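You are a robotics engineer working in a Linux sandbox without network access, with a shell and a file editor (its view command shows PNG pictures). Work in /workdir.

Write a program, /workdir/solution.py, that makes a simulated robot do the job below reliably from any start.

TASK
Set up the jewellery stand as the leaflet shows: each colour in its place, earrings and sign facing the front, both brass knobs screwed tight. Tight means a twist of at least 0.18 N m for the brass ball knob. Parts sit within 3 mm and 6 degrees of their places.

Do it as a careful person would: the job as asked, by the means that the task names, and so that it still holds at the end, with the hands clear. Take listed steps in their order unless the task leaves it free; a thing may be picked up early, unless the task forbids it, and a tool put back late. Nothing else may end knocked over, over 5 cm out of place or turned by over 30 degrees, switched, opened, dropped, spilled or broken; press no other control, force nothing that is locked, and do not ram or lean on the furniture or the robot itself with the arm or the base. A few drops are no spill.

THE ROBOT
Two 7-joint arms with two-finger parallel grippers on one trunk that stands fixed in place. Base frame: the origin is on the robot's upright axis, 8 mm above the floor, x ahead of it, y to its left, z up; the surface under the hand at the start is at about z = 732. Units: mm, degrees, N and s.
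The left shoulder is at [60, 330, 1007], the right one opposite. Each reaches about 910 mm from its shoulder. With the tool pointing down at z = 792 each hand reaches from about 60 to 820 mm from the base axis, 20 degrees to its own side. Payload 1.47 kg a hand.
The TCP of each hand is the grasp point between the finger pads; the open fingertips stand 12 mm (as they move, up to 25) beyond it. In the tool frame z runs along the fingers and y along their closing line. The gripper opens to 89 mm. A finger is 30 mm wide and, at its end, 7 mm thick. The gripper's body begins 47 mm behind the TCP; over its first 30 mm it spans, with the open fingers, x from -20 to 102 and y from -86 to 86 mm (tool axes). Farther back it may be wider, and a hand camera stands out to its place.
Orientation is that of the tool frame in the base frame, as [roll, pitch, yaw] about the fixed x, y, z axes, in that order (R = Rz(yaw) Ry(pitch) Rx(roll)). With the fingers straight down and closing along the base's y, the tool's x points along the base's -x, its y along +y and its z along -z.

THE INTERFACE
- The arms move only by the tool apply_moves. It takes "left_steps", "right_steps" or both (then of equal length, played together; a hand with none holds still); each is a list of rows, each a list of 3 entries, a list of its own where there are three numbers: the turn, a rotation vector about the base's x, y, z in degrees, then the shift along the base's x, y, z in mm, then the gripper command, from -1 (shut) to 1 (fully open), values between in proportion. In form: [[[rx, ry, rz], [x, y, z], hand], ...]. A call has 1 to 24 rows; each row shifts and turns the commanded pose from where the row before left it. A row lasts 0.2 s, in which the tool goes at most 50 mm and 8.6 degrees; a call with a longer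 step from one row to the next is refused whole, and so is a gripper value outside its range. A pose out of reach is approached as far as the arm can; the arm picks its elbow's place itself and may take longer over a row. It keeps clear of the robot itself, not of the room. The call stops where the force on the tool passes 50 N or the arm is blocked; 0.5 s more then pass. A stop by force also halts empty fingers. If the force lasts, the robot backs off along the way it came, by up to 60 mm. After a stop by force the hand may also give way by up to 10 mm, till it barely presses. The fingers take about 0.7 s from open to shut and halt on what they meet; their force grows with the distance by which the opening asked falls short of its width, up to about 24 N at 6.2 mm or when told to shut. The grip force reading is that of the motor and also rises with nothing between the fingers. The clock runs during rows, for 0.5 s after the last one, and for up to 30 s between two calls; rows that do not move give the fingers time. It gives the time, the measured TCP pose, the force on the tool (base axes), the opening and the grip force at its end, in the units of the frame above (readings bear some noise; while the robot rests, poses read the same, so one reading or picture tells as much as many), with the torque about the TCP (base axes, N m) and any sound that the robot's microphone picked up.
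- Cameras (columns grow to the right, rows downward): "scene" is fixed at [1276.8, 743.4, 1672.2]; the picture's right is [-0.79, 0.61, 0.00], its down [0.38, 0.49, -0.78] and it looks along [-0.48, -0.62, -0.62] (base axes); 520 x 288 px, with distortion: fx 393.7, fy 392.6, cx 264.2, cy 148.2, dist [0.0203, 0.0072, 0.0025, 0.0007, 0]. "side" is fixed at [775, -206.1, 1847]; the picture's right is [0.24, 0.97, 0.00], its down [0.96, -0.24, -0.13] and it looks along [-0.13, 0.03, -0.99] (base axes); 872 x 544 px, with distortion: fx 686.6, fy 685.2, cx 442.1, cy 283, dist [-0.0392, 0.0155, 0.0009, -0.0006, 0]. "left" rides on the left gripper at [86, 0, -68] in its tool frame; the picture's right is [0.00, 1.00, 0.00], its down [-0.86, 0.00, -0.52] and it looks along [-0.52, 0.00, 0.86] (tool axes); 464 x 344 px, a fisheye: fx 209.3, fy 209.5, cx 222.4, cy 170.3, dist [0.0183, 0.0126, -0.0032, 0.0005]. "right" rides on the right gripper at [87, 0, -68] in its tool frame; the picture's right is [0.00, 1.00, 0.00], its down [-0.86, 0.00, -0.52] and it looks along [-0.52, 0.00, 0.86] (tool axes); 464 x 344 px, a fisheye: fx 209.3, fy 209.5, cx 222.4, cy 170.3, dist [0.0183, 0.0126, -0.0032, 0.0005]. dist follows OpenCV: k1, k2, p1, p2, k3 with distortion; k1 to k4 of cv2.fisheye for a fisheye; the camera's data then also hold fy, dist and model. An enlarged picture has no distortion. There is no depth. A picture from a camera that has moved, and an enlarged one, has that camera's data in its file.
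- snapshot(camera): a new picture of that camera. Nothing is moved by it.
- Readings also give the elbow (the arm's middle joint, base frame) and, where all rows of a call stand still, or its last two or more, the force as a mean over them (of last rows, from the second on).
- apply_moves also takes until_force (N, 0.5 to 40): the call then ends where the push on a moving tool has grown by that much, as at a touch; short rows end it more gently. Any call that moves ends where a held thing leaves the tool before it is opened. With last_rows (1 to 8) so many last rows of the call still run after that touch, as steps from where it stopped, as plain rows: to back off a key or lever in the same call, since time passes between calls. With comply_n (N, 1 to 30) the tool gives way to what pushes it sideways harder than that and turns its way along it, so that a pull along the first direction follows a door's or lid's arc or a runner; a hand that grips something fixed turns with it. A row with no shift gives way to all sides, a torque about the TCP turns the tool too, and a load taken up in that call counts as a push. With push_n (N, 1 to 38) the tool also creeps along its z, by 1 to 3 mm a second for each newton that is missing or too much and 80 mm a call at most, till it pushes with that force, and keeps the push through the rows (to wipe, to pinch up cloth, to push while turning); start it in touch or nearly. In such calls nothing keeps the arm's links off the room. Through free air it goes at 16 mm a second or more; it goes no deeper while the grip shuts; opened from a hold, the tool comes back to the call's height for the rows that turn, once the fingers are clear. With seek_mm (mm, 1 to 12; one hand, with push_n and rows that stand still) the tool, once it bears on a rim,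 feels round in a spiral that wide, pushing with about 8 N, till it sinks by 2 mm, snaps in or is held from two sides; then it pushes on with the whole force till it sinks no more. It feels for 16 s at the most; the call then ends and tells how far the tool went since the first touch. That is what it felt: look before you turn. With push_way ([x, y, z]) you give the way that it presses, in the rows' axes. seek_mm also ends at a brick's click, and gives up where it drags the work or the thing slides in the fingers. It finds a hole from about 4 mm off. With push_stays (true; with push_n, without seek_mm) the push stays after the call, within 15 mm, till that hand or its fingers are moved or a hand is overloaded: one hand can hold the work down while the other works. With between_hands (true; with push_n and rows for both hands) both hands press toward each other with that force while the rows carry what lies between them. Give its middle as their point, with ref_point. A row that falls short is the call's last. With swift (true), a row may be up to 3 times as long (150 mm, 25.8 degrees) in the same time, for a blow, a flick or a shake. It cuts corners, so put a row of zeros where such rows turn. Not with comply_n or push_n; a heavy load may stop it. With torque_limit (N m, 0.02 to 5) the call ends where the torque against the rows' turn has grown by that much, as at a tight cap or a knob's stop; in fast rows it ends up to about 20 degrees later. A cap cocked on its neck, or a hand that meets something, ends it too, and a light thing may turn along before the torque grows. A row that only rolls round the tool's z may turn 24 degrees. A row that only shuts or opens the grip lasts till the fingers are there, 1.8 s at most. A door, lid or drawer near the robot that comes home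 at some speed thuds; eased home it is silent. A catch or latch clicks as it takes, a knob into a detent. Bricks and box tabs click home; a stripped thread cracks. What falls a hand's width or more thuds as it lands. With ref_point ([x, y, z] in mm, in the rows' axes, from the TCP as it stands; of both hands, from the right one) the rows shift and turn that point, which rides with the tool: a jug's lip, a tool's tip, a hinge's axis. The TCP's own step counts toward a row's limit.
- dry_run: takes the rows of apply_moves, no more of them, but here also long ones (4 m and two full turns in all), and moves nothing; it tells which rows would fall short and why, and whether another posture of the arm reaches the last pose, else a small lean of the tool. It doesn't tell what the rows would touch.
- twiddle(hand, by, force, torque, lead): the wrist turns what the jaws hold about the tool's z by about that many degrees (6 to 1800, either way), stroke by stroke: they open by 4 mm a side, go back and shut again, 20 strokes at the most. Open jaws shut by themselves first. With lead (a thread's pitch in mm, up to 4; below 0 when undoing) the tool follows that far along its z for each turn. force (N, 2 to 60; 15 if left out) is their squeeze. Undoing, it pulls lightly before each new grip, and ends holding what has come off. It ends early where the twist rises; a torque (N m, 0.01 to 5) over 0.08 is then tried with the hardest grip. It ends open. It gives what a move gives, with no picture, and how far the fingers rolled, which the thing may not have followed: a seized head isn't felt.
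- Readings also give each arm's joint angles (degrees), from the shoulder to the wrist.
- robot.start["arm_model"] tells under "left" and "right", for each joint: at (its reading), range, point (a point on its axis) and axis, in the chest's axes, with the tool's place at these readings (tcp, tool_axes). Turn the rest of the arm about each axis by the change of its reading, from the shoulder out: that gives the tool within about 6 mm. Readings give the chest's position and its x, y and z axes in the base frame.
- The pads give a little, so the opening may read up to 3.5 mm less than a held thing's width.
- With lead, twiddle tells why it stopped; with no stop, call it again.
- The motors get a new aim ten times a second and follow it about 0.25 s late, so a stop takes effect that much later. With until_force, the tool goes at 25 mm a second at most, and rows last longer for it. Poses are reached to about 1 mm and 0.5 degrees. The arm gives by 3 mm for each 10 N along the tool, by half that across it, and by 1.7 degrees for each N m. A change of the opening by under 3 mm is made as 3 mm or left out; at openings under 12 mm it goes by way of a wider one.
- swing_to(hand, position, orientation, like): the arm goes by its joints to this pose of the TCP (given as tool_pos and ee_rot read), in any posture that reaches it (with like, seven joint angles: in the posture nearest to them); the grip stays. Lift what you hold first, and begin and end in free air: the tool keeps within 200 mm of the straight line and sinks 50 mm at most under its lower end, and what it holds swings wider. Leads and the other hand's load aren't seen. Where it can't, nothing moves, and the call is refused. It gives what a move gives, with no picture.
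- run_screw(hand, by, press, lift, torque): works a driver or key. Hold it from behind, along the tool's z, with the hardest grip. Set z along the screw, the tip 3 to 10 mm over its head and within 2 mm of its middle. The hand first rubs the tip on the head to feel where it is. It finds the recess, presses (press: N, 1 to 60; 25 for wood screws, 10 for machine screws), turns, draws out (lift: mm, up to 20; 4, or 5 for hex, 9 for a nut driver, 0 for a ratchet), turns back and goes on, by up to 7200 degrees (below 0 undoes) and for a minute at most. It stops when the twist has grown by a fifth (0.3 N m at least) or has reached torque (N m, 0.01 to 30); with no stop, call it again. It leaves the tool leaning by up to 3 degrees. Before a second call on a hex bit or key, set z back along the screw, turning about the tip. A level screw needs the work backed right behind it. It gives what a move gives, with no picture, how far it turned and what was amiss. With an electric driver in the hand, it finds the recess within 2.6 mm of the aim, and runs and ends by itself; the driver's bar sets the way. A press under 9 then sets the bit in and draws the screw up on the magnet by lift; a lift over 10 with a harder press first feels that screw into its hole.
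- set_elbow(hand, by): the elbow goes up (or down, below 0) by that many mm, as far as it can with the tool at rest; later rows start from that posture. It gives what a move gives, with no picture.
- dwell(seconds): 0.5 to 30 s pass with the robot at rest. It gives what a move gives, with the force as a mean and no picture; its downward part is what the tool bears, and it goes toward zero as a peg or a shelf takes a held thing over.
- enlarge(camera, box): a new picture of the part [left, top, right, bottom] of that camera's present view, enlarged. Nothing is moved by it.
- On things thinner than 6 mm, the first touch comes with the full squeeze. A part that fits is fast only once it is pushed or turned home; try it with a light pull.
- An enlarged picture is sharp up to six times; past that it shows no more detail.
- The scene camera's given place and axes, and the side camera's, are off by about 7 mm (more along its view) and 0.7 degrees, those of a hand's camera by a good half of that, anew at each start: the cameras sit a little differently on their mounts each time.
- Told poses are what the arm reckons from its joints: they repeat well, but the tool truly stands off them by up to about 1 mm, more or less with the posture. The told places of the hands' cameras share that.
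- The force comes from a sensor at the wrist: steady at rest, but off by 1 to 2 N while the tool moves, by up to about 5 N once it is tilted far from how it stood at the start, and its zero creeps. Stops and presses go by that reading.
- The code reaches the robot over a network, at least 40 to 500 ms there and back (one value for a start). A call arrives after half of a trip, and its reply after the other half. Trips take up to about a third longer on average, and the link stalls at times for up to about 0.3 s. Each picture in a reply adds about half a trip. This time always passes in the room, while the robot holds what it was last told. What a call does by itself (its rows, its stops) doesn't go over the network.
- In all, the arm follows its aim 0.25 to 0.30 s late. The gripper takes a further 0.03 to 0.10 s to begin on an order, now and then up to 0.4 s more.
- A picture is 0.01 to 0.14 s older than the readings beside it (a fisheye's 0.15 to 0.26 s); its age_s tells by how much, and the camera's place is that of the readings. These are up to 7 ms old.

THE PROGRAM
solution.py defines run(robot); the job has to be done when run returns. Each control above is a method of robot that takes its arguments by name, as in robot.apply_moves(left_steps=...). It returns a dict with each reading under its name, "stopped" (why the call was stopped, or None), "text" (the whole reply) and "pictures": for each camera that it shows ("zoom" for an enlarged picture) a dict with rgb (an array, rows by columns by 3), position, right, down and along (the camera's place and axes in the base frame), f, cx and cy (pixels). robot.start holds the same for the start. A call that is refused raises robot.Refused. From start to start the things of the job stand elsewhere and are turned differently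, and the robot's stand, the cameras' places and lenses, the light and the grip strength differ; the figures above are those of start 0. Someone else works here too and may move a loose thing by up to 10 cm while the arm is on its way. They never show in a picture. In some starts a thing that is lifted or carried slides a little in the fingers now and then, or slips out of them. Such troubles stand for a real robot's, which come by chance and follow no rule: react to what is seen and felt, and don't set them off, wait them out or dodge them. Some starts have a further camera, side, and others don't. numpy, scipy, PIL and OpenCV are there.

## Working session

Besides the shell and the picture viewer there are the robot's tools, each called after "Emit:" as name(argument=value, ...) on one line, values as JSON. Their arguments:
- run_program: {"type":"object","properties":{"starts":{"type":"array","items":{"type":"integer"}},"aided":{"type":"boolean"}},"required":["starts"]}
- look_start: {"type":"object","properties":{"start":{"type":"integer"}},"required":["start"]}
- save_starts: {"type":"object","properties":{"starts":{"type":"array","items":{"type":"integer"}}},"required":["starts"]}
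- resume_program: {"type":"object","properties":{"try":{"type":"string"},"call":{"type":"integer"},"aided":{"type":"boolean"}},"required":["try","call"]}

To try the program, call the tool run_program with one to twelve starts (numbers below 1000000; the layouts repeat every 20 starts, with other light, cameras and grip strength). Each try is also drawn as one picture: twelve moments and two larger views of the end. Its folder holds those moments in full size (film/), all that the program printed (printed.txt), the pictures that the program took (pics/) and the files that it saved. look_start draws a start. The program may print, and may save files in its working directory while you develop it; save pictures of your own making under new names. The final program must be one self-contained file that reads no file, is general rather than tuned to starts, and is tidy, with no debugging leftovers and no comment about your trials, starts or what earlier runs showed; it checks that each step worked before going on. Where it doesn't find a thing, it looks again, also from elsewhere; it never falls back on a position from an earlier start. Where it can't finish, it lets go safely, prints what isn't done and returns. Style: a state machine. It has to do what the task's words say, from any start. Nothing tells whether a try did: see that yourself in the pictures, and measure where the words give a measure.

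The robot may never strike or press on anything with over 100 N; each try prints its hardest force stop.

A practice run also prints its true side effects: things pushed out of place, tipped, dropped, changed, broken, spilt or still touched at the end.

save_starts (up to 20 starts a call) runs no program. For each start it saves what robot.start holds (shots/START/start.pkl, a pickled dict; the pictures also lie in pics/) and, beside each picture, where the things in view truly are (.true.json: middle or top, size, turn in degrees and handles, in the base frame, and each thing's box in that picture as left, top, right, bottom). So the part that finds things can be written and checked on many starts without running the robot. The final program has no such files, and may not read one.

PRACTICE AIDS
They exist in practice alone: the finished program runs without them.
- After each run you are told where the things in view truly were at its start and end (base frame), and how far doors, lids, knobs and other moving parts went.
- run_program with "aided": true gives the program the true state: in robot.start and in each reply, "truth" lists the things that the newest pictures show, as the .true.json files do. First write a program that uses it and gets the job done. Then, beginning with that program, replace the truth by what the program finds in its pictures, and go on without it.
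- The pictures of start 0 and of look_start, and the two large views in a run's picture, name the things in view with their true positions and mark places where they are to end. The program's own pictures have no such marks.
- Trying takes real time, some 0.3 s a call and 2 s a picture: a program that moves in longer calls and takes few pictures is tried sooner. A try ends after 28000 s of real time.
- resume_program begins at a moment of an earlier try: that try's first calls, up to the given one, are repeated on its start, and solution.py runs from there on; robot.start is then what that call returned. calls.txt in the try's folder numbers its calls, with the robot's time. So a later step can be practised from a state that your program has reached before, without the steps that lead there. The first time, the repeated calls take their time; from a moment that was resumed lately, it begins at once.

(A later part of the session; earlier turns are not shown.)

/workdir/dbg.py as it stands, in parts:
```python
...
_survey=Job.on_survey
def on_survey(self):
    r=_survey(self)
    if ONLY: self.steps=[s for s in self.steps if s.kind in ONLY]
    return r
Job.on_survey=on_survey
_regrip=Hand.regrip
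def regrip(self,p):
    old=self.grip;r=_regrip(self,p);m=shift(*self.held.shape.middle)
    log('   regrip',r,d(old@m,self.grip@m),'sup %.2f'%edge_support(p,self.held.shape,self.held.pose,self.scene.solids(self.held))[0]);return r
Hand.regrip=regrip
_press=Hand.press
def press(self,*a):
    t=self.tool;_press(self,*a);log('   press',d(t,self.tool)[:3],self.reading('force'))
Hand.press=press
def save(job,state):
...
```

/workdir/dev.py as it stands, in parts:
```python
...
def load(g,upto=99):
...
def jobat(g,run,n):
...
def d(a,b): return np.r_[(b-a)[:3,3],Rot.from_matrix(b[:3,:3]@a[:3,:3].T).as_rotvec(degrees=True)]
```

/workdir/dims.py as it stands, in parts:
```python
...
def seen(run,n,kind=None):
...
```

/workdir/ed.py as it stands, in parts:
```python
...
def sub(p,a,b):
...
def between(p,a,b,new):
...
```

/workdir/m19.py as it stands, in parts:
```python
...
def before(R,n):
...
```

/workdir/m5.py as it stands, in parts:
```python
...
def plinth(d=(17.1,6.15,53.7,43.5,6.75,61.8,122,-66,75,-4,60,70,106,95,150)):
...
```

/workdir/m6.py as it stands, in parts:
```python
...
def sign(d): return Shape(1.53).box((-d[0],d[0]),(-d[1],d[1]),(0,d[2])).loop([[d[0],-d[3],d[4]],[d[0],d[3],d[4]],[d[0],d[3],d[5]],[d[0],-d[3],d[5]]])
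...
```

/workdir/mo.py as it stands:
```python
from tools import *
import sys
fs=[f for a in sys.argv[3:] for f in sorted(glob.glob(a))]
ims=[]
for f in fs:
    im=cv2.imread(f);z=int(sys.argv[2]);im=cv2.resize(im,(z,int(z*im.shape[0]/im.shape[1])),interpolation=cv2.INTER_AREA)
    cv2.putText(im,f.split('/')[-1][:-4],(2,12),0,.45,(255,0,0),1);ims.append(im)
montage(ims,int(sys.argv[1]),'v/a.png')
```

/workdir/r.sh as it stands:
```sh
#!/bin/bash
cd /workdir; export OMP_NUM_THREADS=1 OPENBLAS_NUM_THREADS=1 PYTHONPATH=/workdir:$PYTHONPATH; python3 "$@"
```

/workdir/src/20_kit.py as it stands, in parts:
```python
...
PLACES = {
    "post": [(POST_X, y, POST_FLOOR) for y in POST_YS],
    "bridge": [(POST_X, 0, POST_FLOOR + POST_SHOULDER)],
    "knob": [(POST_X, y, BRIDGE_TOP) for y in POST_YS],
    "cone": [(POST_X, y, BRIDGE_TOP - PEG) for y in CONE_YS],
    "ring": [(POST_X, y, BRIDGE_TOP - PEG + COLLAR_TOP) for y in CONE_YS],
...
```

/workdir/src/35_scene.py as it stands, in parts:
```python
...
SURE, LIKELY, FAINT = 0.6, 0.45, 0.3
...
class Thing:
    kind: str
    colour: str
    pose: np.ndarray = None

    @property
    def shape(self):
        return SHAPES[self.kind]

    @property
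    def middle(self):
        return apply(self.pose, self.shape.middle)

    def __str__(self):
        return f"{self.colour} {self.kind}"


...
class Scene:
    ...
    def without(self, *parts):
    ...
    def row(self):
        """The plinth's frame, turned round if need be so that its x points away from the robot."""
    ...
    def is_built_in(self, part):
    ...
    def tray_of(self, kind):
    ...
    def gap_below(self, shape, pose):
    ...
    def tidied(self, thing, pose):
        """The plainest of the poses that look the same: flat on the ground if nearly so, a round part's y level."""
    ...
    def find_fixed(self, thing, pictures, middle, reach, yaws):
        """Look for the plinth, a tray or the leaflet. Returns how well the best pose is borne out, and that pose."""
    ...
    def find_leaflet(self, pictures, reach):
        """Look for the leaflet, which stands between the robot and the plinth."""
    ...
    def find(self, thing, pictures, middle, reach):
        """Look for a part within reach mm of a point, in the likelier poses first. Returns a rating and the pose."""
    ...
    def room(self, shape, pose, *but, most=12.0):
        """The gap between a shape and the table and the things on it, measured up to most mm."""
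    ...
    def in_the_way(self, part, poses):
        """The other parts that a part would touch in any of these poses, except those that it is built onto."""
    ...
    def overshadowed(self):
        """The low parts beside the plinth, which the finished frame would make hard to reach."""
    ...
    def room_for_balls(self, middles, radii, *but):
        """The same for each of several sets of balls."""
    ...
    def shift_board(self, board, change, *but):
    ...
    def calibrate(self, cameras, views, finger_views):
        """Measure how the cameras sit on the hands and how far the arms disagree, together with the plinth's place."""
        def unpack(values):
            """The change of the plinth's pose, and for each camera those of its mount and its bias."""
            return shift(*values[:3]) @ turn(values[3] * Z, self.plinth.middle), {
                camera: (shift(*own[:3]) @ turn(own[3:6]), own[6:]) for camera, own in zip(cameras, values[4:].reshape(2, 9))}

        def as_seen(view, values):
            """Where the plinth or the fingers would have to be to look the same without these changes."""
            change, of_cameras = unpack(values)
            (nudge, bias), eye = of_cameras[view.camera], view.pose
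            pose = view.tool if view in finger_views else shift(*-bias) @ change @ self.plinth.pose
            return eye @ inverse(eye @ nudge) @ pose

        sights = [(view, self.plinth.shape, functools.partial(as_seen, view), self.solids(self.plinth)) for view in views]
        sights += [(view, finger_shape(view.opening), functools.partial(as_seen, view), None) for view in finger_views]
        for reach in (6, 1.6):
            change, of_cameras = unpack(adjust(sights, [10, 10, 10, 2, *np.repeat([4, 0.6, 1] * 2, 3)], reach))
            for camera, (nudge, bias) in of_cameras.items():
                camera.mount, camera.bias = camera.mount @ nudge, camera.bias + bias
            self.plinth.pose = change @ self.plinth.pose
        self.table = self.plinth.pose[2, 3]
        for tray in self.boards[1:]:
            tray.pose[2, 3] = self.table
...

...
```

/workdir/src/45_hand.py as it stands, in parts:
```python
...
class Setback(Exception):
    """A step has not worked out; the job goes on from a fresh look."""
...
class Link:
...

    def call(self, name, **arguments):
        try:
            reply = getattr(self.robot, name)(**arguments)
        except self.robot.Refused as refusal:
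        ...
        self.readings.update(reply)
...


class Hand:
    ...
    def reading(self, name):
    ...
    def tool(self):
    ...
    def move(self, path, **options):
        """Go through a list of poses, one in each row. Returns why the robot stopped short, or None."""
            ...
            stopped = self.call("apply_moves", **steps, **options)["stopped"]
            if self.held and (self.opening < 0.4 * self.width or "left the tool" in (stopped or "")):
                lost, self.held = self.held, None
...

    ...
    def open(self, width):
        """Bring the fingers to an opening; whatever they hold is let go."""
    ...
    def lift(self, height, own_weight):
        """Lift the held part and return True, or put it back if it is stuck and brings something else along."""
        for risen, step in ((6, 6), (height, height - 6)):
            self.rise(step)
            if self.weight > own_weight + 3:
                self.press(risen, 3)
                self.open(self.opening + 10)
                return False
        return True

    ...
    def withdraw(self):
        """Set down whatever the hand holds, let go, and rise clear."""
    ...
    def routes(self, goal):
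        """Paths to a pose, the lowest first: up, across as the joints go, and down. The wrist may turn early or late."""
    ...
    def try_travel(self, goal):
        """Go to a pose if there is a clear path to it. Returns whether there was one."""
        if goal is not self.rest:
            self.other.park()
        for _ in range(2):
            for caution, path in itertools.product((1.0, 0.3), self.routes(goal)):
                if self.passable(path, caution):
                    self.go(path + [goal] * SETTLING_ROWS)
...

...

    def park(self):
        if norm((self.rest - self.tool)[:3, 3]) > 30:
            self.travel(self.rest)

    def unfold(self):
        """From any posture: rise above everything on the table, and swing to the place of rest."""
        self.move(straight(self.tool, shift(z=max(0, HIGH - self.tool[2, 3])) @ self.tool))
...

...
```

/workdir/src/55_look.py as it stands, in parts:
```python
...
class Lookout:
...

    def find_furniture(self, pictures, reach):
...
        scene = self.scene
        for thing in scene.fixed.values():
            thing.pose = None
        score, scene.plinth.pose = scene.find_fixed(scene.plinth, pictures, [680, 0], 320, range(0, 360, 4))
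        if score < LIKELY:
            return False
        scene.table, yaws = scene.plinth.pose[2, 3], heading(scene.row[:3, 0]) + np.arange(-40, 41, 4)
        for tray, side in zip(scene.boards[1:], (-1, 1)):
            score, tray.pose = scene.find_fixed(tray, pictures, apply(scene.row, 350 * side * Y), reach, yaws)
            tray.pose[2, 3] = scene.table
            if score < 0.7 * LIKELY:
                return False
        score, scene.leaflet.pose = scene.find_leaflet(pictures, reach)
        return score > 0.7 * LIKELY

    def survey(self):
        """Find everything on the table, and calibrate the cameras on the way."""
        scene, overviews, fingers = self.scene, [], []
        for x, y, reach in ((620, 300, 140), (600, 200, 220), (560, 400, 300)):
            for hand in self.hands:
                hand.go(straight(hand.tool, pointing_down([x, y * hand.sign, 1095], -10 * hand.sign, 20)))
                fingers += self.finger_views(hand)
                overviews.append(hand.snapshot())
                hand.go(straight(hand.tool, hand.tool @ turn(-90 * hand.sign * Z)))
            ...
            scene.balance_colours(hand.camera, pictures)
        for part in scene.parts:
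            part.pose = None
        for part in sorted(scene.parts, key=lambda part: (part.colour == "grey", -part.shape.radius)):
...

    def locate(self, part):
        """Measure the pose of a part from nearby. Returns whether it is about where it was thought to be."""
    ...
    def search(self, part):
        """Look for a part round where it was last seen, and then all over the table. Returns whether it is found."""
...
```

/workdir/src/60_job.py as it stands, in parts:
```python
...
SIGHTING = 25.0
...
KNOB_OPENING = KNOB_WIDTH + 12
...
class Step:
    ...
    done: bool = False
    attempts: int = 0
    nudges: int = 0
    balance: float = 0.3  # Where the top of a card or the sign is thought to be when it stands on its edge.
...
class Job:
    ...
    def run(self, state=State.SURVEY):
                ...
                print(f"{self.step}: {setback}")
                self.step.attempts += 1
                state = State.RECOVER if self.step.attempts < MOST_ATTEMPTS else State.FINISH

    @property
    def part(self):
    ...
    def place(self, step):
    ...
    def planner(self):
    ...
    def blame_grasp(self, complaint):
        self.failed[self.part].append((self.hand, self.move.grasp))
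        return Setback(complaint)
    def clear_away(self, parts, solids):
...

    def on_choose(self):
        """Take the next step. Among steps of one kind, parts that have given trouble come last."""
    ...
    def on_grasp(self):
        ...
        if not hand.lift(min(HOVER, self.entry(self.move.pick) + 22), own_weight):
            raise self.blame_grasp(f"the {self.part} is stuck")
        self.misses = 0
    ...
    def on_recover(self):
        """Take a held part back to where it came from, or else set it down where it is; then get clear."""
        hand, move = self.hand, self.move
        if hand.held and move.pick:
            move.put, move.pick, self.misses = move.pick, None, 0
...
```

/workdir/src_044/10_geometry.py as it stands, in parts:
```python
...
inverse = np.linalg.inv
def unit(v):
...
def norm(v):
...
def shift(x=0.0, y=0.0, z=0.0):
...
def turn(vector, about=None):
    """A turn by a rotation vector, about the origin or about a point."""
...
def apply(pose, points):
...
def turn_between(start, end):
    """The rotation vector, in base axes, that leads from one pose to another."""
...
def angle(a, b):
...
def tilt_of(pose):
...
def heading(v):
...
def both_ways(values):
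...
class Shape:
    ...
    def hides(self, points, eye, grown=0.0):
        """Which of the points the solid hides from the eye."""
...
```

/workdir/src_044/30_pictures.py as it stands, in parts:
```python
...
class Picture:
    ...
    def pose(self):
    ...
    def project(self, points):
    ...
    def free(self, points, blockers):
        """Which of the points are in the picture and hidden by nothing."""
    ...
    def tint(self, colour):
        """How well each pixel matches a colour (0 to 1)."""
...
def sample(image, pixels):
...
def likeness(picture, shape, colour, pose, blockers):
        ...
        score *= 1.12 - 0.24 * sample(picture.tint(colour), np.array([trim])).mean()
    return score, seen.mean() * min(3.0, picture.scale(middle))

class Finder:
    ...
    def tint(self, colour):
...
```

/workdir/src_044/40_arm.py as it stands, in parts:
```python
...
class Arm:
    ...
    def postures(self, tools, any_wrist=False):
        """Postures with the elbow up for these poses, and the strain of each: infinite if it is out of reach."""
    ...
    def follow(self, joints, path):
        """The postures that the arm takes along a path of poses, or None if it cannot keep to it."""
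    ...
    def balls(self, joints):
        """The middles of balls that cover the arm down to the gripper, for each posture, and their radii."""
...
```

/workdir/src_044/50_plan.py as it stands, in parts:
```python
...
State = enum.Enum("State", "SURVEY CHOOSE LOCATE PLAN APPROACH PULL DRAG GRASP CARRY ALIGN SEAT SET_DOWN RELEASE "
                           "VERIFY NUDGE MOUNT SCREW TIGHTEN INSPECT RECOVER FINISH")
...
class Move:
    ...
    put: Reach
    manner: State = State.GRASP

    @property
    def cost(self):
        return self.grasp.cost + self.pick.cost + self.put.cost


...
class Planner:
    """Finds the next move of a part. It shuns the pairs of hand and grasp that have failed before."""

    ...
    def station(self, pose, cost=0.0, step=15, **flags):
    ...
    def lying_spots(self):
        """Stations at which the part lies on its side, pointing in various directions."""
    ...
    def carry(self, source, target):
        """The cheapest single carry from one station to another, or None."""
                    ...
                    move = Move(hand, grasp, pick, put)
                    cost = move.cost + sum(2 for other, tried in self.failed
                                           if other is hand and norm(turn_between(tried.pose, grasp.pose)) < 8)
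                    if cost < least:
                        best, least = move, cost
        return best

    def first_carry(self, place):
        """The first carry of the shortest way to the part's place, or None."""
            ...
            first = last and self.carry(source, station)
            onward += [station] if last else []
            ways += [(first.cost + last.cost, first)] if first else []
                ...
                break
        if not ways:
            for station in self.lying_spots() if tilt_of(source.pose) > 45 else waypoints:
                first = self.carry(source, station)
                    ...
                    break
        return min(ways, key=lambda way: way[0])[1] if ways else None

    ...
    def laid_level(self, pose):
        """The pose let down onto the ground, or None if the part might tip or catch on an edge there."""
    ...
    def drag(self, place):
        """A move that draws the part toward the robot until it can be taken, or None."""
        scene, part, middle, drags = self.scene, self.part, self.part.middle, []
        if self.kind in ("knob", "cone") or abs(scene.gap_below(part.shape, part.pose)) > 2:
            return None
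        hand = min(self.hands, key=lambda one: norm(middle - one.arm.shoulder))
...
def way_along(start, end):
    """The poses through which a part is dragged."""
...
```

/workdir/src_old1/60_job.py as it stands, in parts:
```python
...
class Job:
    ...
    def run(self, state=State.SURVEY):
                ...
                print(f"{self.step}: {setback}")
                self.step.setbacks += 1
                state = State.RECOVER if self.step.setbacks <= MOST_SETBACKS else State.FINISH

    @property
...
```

View /workdir/v/a.png

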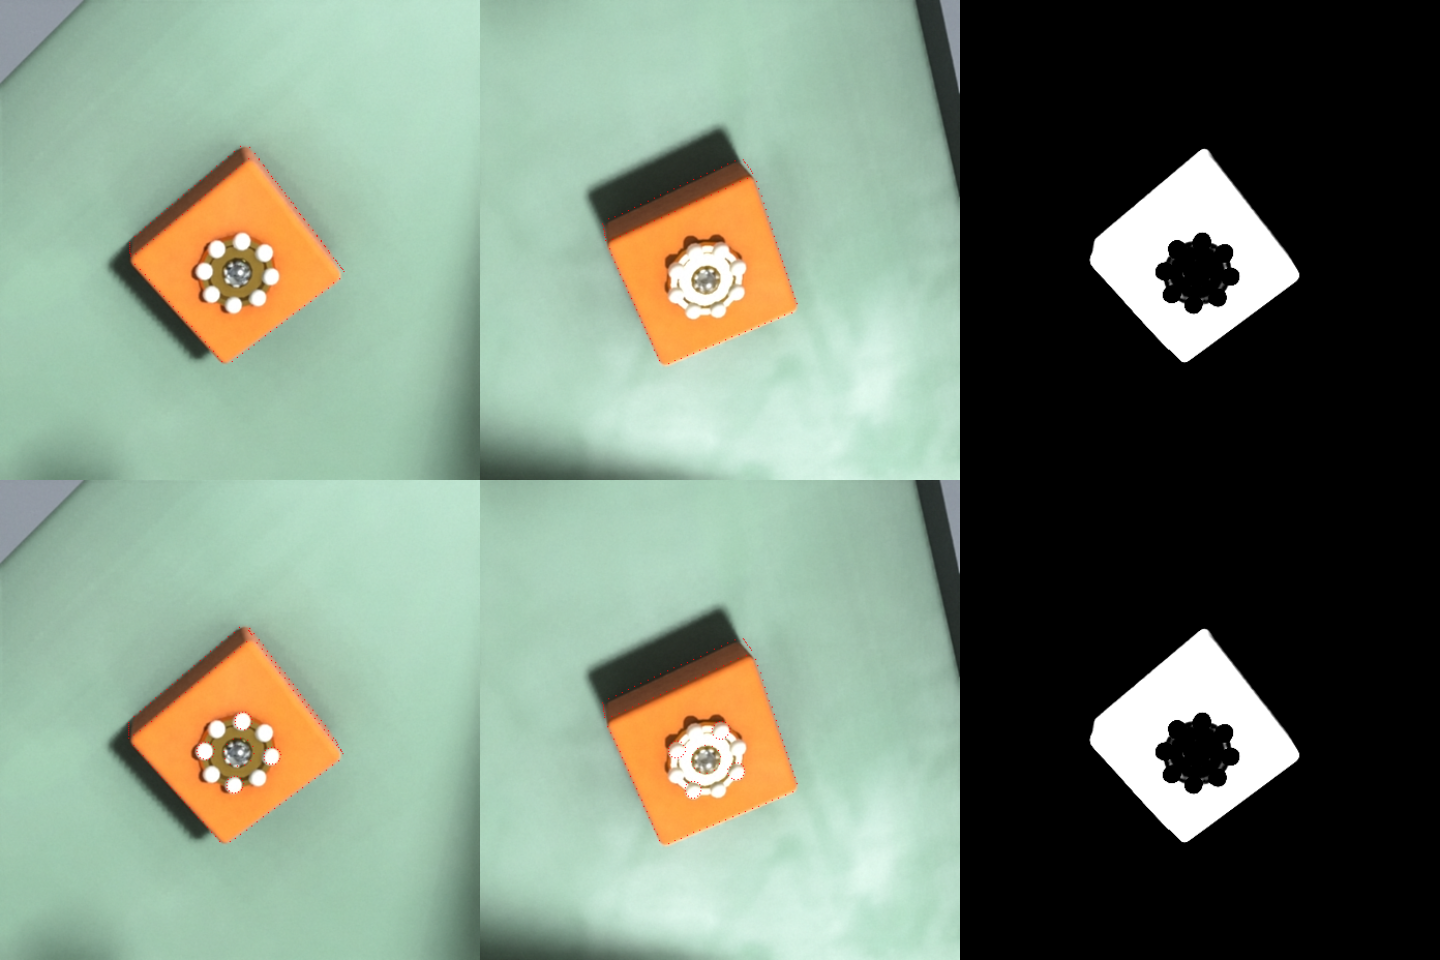

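```bash
cd /workdir && grep -n -B1 -A5 "def trimmed" src/10*; sed -n 759,772p runs/046_start83/calls.txt | awk '{printf "%s ",$4}'; cat > m46.py <<'E'
from dev import *
load(globals())
job,pics=jobat(globals(),'046_start83',772);sc=job.scene;h=job.hands[0];goal=h.rest
print(h.tool[:3,3],angle(h.tool[:3,2],-Z),h.reading('joint angles'),h.arm.postures([h.tool,goal]),h.room(h.tool,h.opening),h.arm.range.T)
for path in list(h.routes(goal))[:12]:
    q=h.arm.follow(h.reading('joint angles'),path)
    if q is None: i=next(i for i in range(1,len(path)+1) if h.arm.follow(h.reading('joint angles'),path[:i]) is None);print('nofollow',i,len(path),i>1 and h.arm.follow(h.reading('joint angles'),path[:i-1])[-1]);continue
    g=sc.room_for_balls(*h.arm.balls(q),h.held);r=[h.room(p,h.opening) for p in path];print(len(path),'balls %.0f@%d'%(g.min(),g.argmin()),'room %.0f@%d'%(min(r),np.argmin(r)),q[g.argmin()].round())
job,pics=jobat(globals(),'046_start94',235);sc=job.scene;part=job.part;P=job.planner();hand=job.hands[1];middle=part.middle
print(part,part.middle,heading(part.pose[:3,0]),sc.gap_below(part.shape,part.pose),d(sc.tray_of('post').pose,part.pose),(inverse(sc.tray_of('post').pose)@part.pose)[:3,3])
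outward=unit([1,1,0]*part.pose[:3,0]*np.sign(part.pose[0,0]))
for pull in range(18,190,12):
    out=[]
    for yaw in both_ways((10,20)):
        end=P.laid_level(shift(*-pull*outward)@turn(yaw*Z,middle)@part.pose)
        if end is None: out.append('edge');continue
        bl=sc.in_the_way(part,way_along(part.pose,end));short=Planner(sc.without(part,*bl),job.hands,Thing(part.kind,part.colour,shift(*6*outward)@end))
        out.append('%d%s'%(len(bl),'OK' if short.carry(short.source,short.station(job.place(job.step))) else '-'))
    print(pull,out)
E
./r.sh m46.py
```

```text
117-
118:    def trimmed(self, xs, ys, zs):
119-        self.trim = np.array(list(itertools.product(xs, ys, zs)), float)
120-        return self
121-
122-    def line(self, a, b, spacing=None):
123-        a, b = np.asarray(a, float), np.asarray(b, float)
set_elbow set_elbow set_elbow set_elbow set_elbow set_elbow set_elbow set_elbow set_elbow set_elbow set_elbow set_elbow set_elbow set_elbow [706.09  40.51 886.49] 14.303080907742295 [ 173.2  -58.8 -127.4   62.2  -34.6   66.4  -40.2] (array([[ 20.66,  47.23,   0.  ,  63.77,  13.61,  61.78, -61.56],
       [-38.88, -12.87,   0.  , 114.82,   0.8 ,  73.12,  -9.06]]), array([0.3, 0. ])) 12.0 [[-175. -116. -175.   -3. -175.  -95. -175.]
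 [ 175.  118.  175.  181.  175.  178.  175.]]
nofollow 1 20 False
nofollow 1 20 False
nofollow 1 21 False
nofollow 1 22 False
nofollow 1 23 False
nofollow 1 24 False
nofollow 1 25 False
nofollow 1 30 False
nofollow 1 35 False
nofollow 1 24 False
nofollow 1 23 False
nofollow 1 24 False
walnut bridge [ 821.1  -111.43  768.76] 8.556855315178685 -7.954258990582275 [ 2.26 14.72 16.68 -0.38  0.96 -7.16] [ 6.17 13.55 16.68]
18 ['0-', '0-', 'edge', 'edge', 'edge']
30 ['0-', '0-', '0-', '0-', 'edge']
42 ['0-', '0-', '0-', '0-', '0OK']
54 ['0-', '0-', '0OK', '0-', '0OK']
66 ['0-', '0-', '0OK', '0OK', '0OK']
78 ['0-', '0OK', '0OK', '1OK', '0OK']
90 ['0OK', '0OK', '0OK', '1OK', '0OK']
102 ['0OK', '1OK', '0OK', '1OK', '0OK']
114 ['1OK', 'edge', '1OK', '1OK', 'edge']
126 ['edge', 'edge', 'edge', 'edge', 'edge']
138 ['edge', 'edge', 'edge', 'edge', 'edge']
150 ['3OK', '3-', 'edge', 'edge', 'edge']
162 ['3OK', '3OK', 'edge', 'edge', 'edge']
174 ['3OK', '3OK', '3OK', '3OK', 'edge']
186 ['3OK', '3OK', '3OK', '3OK', 'edge']
```

```bash
cd /workdir && cat > m47.py <<'E'
from dev import *
load(globals())
class Un(pickle.Unpickler):
    def persistent_load(self,k): return globals()[k]
for run in sys.argv[2:]:
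    R={'left':[],'right':[]}
    for f in sorted(glob.glob(f'runs/{run}/j*.pkl')):
        job=Un(open(f,'rb')).load()[0]
        for h in job.hands:
            q=h.reading('joint angles')
            if not R[h.side] or np.abs(R[h.side][-1][1]-q).max()>8: R[h.side].append((int(f[-8:-4]),q,norm((h.rest-h.tool)[:3,3])<30))
    for s,r in R.items():
        if sys.argv[1]=='v':
            if s=='left':
                for n,q,rest in r[-24:]: print(n,q.round(),'REST'*int(rest))
        else: print(run,s,'q1/q3 at rest:',' '.join('%d/%d'%(q[0],q[2]) for n,q,rest in r if rest),'| max q3 at work',max(abs(q[2]) for n,q,rest in r if q[1]>25))
E
./r.sh m47.py v 046_start83; ./r.sh m47.py s 046_start83 046_start81 046_start82 046_start84 044_start74
```

```text
568 [ 15.  50.  17.  59. -17.  58.  12.] 
573 [-36. -13.  -2. 115.   0.  73.  -9.] REST
590 [-10.  40.  -5.  71.   4.  69.  65.] 
593 [ -4.  32.  -3. 100. -16.  34.  49.] 
598 [ 28.  66.   3.  43. -18.  58.  50.] 
610 [ 20.  12.  -6. 123. -42.  30.  81.] 
613 [ -4.  34.   9.  95. -14.  39.  25.] 
618 [ 20.  57.   6.  57. -15.  56.  44.] 
630 [-11.  19.  -6. 103.   3.  58.  64.] 
633 [-16.  20.   4. 114.  -3.  40.   2.] 
638 [ 13.  49.   7.  66. -10.  59.  35.] 
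650 [ 13.  41.  24.  63.  -9.  66. -28.] 
654 [ 44.  35.  -3.  87. -31.  41.  68.] 
662 [  6.  56.  32.  60.  -4.  51. -54.] 
668 [ 41.  18.  -6. 112. -36.  33.  73.] 
687 [ 24.  48.  -5.  63.  17.  62. -63.] 
711 [ 41.  43. -34.  66.  23.  77.  59.] 
720 [ 23.  41.  -9.  73.  13.  63. -65.] 
726 [  9.  21.  -6. 108.  42.  37. -78.] 
730 [  -7.   44.    8.   68.   40.   77. -108.] 
734 [ 71.  40. -37.  90.  -0.  37.  50.] 
738 [ 77.  25. -46. 114.  -9.  28.  54.] 
757 [ 169.  -66. -112.   61.  -50.   72.  -35.] 
772 [ 173.  -59. -127.   62.  -35.   66.  -40.] 
046_start83 left q1/q3 at rest: -71/28 -76/32 -36/-2 | max q3 at work 68.7
046_start83 right q1/q3 at rest: -63/21 -74/31 -77/33 | max q3 at work 70.4
046_start81 left q1/q3 at rest: -63/21 -56/15 -50/10 -14/-21 4/-37 | max q3 at work 58.2
046_start81 right q1/q3 at rest: -50/9 -51/10 -27/-10 -25/-11 | max q3 at work 56.5
046_start82 left q1/q3 at rest: -37/-1 -31/-6 -28/-9 -23/-13 -18/-18 -33/-5 -45/6 0/-33 | max q3 at work 69.2
046_start82 right q1/q3 at rest: -29/-8 -29/-8 -33/-5 -33/-5 -39/0 -83/38 -134/118 | max q3 at work 118.4
046_start84 left q1/q3 at rest: -61/19 -32/-5 -17/-19 -14/-21 -13/-22 | max q3 at work 57.1
046_start84 right q1/q3 at rest: -29/-8 -33/-5 -33/-4 -26/-10 -65/23 | max q3 at work 47.3
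044_start74 left q1/q3 at rest: -46/6 -44/5 -43/4 -44/5 -35/-3 -15/-20 | max q3 at work 32.9
044_start74 right q1/q3 at rest: -70/27 -34/-3 -51/11 -71/28 -74/30 | max q3 at work 65.9
```

```bash
cd /workdir && sed -n '/96 grasp_post0/,/118 recover/p' runs/046_start94/log.txt | cut -c1-160;  sed -n '/156 grasp_post0/,/165 seat/p' runs/046_start94/log.txt | cut -c1-160; python3 mo.py 3 420 'runs/046_start94/o0098*' 'runs/046_start94/o0101*' 'runs/046_start94/o0110*'; grep -n "trim" src/*.py | cut -c1-140
```

```text
96 grasp_post0 5.7 19.6 [-0.1  0.3 -0.6] 0s
   regrip True [ 1.  -0.7 -3.1  1.6 -1.   0. ] sup 0.42
99 align_post0 0s
   regrip False [-0.2  0.1 -0.9  0.1 -1.6 -0.1] sup 0.43
   press [-0.2 -1.3 -1. ] [ 0.  -0.6  5.3]
   press [-1.  -0.1  0.1] [-0.7 -0.5  5.4]
108 seat_post0 CARRY [ 0.3 -4.3 41.4  0.2 -0.3  0.3] [ 0.1 -1.8 -0.5] 0s
   regrip True [-1.5  0.4  1.2 -0.6 10.9 -0.1] sup 0.61
111 align_post0 0s
113 carry_post0 SETBACK there is no clear way for the gold post
113 recover_post0 0s
115 carry_post0 SETBACK there is no clear way for the gold post
118 recover_post0 0s
156 grasp_post0 14.1 20.6 [ 0.1  0.3 -1.4] 0s
   regrip True [-3.   0.3  2.7  0.5  0.7 -0.1] sup 0.81
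160 align_post0 0s
   regrip False [ 0.2 -0.5  0.4  0.  -0.2  0.2] sup 0.80
   press [ -0.1  -0.4 -16.5] [-1.7  0.3  6.1]
165 seat_post0 RELEASE [ 0.1 -0.5 -0.4 -0.6  0.1  0. ] [-1.7  0.3  6.1] 0s
src/10_geometry.py:92:    Its trim is a set of surface points that differ from its main colour and so tell its sides apart.
src/10_geometry.py:98:        self.points = self.tangents = self.trim = np.zeros((0, 3))
src/10_geometry.py:118:    def trimmed(self, xs, ys, zs):
src/10_geometry.py:119:        self.trim = np.array(list(itertools.product(xs, ys, zs)), float)
src/20_kit.py:124:    return shape.trimmed([4.75], (-12, -10, 10, 12), (27.4, 34.2))
src/20_kit.py:132:    return shape.trimmed((-5, 0, 5), (-4, 4), [17.6])
src/20_kit.py:137:    return shape.trimmed([1.5], (-22, 0, 22), (20, 32, 46))
src/30_pictures.py:253:    trim = apply(pose, shape.trim[~shape.hides(shape.trim, apply(back, picture.eye), -0.12)])
src/30_pictures.py:255:    trim = [pixel for pixel in picture.project(trim[picture.free(trim, blockers)])
src/30_pictures.py:257:    if trim:
src/30_pictures.py:258:        score *= 1.12 - 0.24 * sample(picture.tint(colour), np.array([trim])).mean()
```

View /workdir/v/a.png

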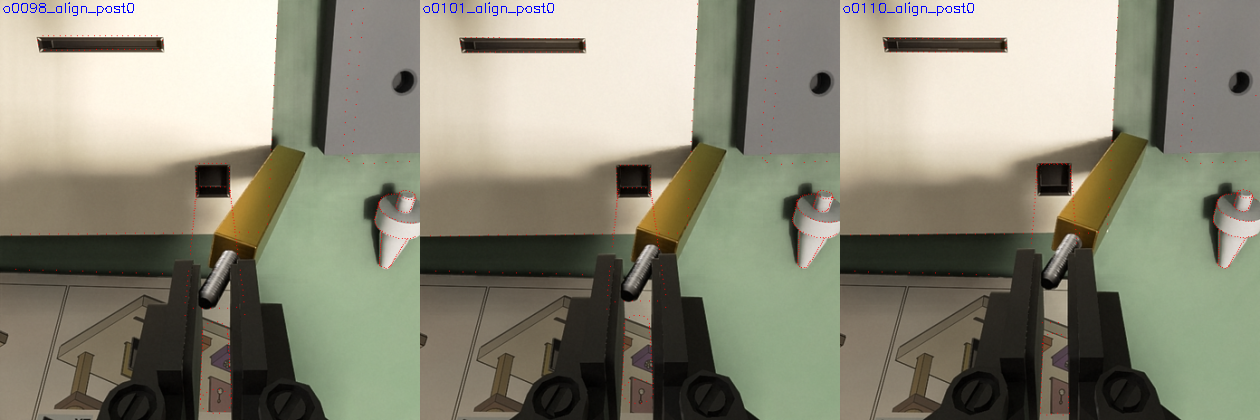

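```bash
cd /workdir && sed -n 88,100p src/10_geometry.py && cat > /tmp/e.py <<'E'
from ed import *
# 1 plain back
sub(10,'self.points = self.tangents = self.trim = np.zeros((0, 3))','self.points = self.tangents = self.trim = self.blank = np.zeros((0, 3))')
sub(10,'''        self.trim = np.array(list(itertools.product(xs, ys, zs)), float)
''','''        self.trim, body = np.array(list(itertools.product(xs, ys, zs)), float), self.corners[0]
        self.blank = np.where(np.ptp(self.trim, axis=0) > 0, self.trim, 2 * body.mean(0) - self.trim)
''')
sub(10,'and so tell its sides apart.','and so tell its sides apart;\n    its blank is the mirror image of these on its plain side.')
between(30,'    trim = apply(pose, shape.trim[','    return score, seen.mean()','''
    def share(marks):
        """How much of the colour shows at some points of the shape, or None if they are not seen against its body."""
        marks = apply(pose, marks[~shape.hides(marks, apply(back, picture.eye), -0.12)])
        body = cv2.convexHull(np.float32(picture.project(apply(pose, shape.corners[0]))))
        marks = [pixel for pixel in picture.project(marks[picture.free(marks, blockers)])
                 if cv2.pointPolygonTest(body, tuple(pixel), True) > 2]
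        return sample(picture.tint(colour), np.array([marks])).mean() if marks else None

    trim, blank = share(shape.trim), share(shape.blank)
    if trim is not None:
        score *= 1.12 - 0.24 * trim
    if blank is not None:
        score *= 1 - 0.5 * max(0, picture.tint(colour)[where].mean() - blank - 0.1)
''')
# 2 posture reset
between(45,'    def park(self):','    def unfold','''    def park(self):
        if norm((self.rest - self.tool)[:3, 3]) > 70 or self.twisted:
            self.try_travel(self.rest)
            self.unfold()

''')
sub(45,'''            self.other.park()
''','''            self.other.park()
            if self.twisted and not self.held:
                self.park()
''')
sub(45,'''    def call(self, name, **arguments):
        reply = self.link.call(name, **arguments)
        if self.held''','''    @property
    def twisted(self):
        """Whether the elbow has crept far to one side, as it does over many moves."""
        _, pitch, swivel = np.abs(self.reading("joint angles")[:3])
        return swivel * max(0.2, np.sin(np.radians(pitch))) > 18

    def call(self, name, **arguments):
        reply = self.link.call(name, **arguments)
        if self.held''')
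# 3 drag
sub(50,'''        if self.kind in ("knob", "cone") or abs(scene.gap_below(part.shape, part.pose)) > 2:
''','''        if self.kind in ("knob", "cone") or (self.source.seat and self.kind != "bridge"):
''')
# 4 blame
sub(50,'It shuns the pairs of hand and grasp that have failed before.','It shuns moves like those that have failed before.')
sub(50,'''                    cost = move.cost + sum(2 for other, tried in self.failed
                                           if other is hand and norm(turn_between(tried.pose, grasp.pose)) < 8)
                    if cost < least:
                        best, least = move, cost
''','''                    move.doubt = 2 * sum(map(move.resembles, self.failed))
                    if move.cost < least:
                        best, least = move, move.cost
''')
sub(50,'''    manner: State = State.GRASP
''','''    manner: State = State.GRASP
    doubt: float = 0.0
''')
sub(50,'''        return self.grasp.cost + self.pick.cost + self.put.cost
''','''        return self.grasp.cost + self.pick.cost + self.put.cost + self.doubt

    def resembles(self, other):
        """In how many respects two moves of one hand are alike: in their grasp, and in where they end."""
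        alike = (norm(turn_between(self.grasp.pose, other.grasp.pose)) < 8,
                 norm((self.put.station.pose - other.put.station.pose)[:3, 3]) < 100)
        return sum(alike) * (self.hand is other.hand)
''')
sub(60,'self.failed[self.part].append((self.hand, self.move.grasp))','self.failed[self.part].append(copy.copy(self.move))')
between(50,'''        if not ways:
            for station in self.lying_spots()''','        return min(ways, key','''        if min((cost for cost, _ in ways), default=np.inf) > 20:
            for station in self.lying_spots() + waypoints if tilt_of(source.pose) > 45 else waypoints:
                first, rest = self.carry(source, station), self.station(station.pose)
                seconds = ((self.carry(rest, later), last) for later, last in onward[:12 if self.fallen_plate else 6] if first)
                ways += itertools.islice(((first.cost + second.cost + last.cost + 6, first)
                                          for second, last in seconds if second), 2)
                if len(ways) >= 12:
                    break
''')
sub(50,'onward += [station] if last else []','onward += [(station, last)] if last else []')
sub(50,'self.lying_spots() + waypoints if tilt_of(source.pose) > 45 else waypoints:','waypoints + (self.lying_spots() if tilt_of(source.pose) > 45 else []):')
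# 5 lift
sub(45,'''or put it back if it is stuck and brings something else along."""''','''or put it back if it slides far or brings something else along."""''')
sub(45,'if self.weight > own_weight + 3:','if self.weight > own_weight + 3 or self.opening < self.width - 4:')
sub(45,'self.open(self.opening + 10)\n                return False','self.open(self.width + 8)\n                return False')
sub(45,'self.opening < 0.4 * self.width or','self.opening < min(3, 0.4 * self.width) or')
sub(60,'f"the {self.part} is stuck"','f"the {self.part} does not come up freely"')
# 6 survey
between(55,'    def find_furniture','    def survey','''    def find_furniture(self, pictures, reach):
        """Find the plinth, and the trays and the leaflet within reach mm of their places beside it. Returns success."""
        scene, fresh = self.scene, Scene()
        score, fresh.plinth.pose = fresh.find_fixed(fresh.plinth, pictures, [680, 0], 320, range(0, 360, 4))
        if score < LIKELY:
            return False
        fresh.table, yaws = fresh.plinth.pose[2, 3], heading(fresh.row[:3, 0]) + np.arange(-40, 41, 4)
        for tray, side in zip(fresh.boards[1:], (-1, 1)):
            score, tray.pose = fresh.find_fixed(tray, pictures, apply(fresh.row, 350 * side * Y), reach, yaws)
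            tray.pose[2, 3] = fresh.table
            if score < 0.7 * LIKELY:
                return False
        score, fresh.leaflet.pose = fresh.find_leaflet(pictures, reach)
        if score < 0.7 * LIKELY:
            return False
        if scene.plinth.pose is not None:
            fresh.plinth.pose = fresh.row @ inverse(scene.row) @ scene.plinth.pose
            scene.shift_board(scene.plinth, fresh.row @ inverse(scene.row))
        scene.table = fresh.table
        for kind, thing in fresh.fixed.items():
            scene.fixed[kind].pose = thing.pose
        return True

''')
between(55,'''        for part in scene.parts:
            part.pose = None''','    def locate','''        loose = [part for part in scene.parts if not scene.is_built_in(part)]
        for part in loose:
            part.pose = None
        for part in sorted(loose, key=lambda part: (part.colour == "grey", -part.shape.radius)):
            tray = scene.tray_of(part.kind)
            score, pose = scene.find(part, close[tray.kind], tray.middle, 250)
            if score > FAINT:
                part.pose = scene.tidied(part, pose)
        for part in loose:
            if part.pose is None:
                self.search(part)

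''')
sub(35,'            self.plinth.pose = change @ self.plinth.pose\n','            self.shift_board(self.plinth, change)\n')
between(60,'    def on_survey','    def on_choose','''    def on_survey(self):
        scene, kinds = self.scene, list(PLACES)
        for hand in self.hands:
            if scene.plinth.pose is not None:
                hand.park()
            hand.unfold()
        self.lookout.survey()
        self.surveyed = True
        if self.part:
            return State.CHOOSE
        self.steps.sort(key=lambda s: (kinds.index(s.kind), -norm(self.place(s)[:3, 3] - scene.tray_of(s.kind).middle)))
        return self.clear_away(scene.overshadowed(), [(scene.plinth.shape, scene.plinth.pose)])

''')
sub(60,'''                self.step.attempts += 1
                state = State.RECOVER if self.step.attempts < MOST_ATTEMPTS else State.FINISH
''','''                self.step.setbacks += 1
                state = State.RECOVER if self.step.setbacks < MOST_SETBACKS else State.FINISH
''')
sub(60,'''        step.attempts += 1
        if step.attempts >= MOST_ATTEMPTS:
            raise Setback("too many attempts")
''','''        step.plans += 1
        if step.plans % 5 == 0:
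            raise Setback(f"the {part} is taking many moves")
''')
sub(60,'''    attempts: int = 0
''','''    plans: int = 0
    setbacks: int = 0
''')
sub(60,'MOST_ATTEMPTS, MOST_MISSES, MOST_NUDGES = 24, 4, 10','MOST_SETBACKS, MOST_MISSES, MOST_NUDGES = 15, 4, 10')
sub(60,'''        for hand in self.hands:
            hand.withdraw()
        return State.CHOOSE
''','''        for hand in self.hands:
            hand.withdraw()
        return State.CHOOSE
''')
sub(60,'''        hand, move = self.hand, self.move
        if hand.held and move.pick:''','''        hand, move, step = self.hand, self.move, self.step
        if step.setbacks % 4 == 0:  # Things may not be where they are thought to be.
            self.surveyed, step.done = False, bool(step.keep_off)
        if hand.held and move.pick:''')
E
PYTHONPATH=. python3 /tmp/e.py; grep -n attempts src/*.py dbg.py t3.py t7.py; ./r.sh m45.py | head -4; cat > m48.py <<'E'
from dev import *
load(globals())
for run,n in [a.split('@') for a in sys.argv[1:]]:
    job,pics=jobat(globals(),run,int(n));job.failed.clear();t0=time.time();P=job.planner();m=P.first_carry(job.place(job.step)) or P.drag(job.place(job.step))
    print(run,n,job.part,m and (m.hand.side,round(m.cost,1),m.manner,m.put.station.pose[:3,3],tilt_of(m.put.station.pose@m.put.variant)),'%.0fs'%(time.time()-t0))
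E
./r.sh m48.py 046_start82@708 046_start82@746 046_start94@235
```

```text
class Shape:
    """A solid made of convex pieces, with the edges that a camera can see on it.

    Its trim is a set of surface points that differ from its main colour and so tell its sides apart.
    """

    def __init__(self, spacing=1.5):
        self.spacing = spacing
        self.corners, self.planes, self.rounds, self.balls = [], [], [], []
        self.points = self.tangents = self.trim = np.zeros((0, 3))
        self.middle, self.radius = np.zeros(3), 0.0

176.20886588398076 -5.2700153268372105 0.5101582109928131 [(0.7922883305206259, 136), (0.7896101380314352, 116)]
1.6969133229954434 0.5760192494585681 0.7686517238616943 [(0.8184252992845716, 216), (0.5541670126867715, 192)]
1.03 [552.28 264.74 747.03] 180 0.51
0.94 [549.21 264.74 747.03] 0 0.77
046_start82 708 orange pad ('left', np.float64(1.9), <State.GRASP: 8>, array([550.3 , 264.23, 736.2 ]), 0.0) 6s
046_start82 746 orange pad ('left', np.float64(19.3), <State.GRASP: 8>, array([ 522.92, -375.18,  736.2 ]), 19.999999999999993) 57s
046_start94 235 walnut bridge ('right', 1.6, <State.PULL: 6>, array([ 767.6 , -119.48,  762.89]), 1.032158585487086) 1s
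```

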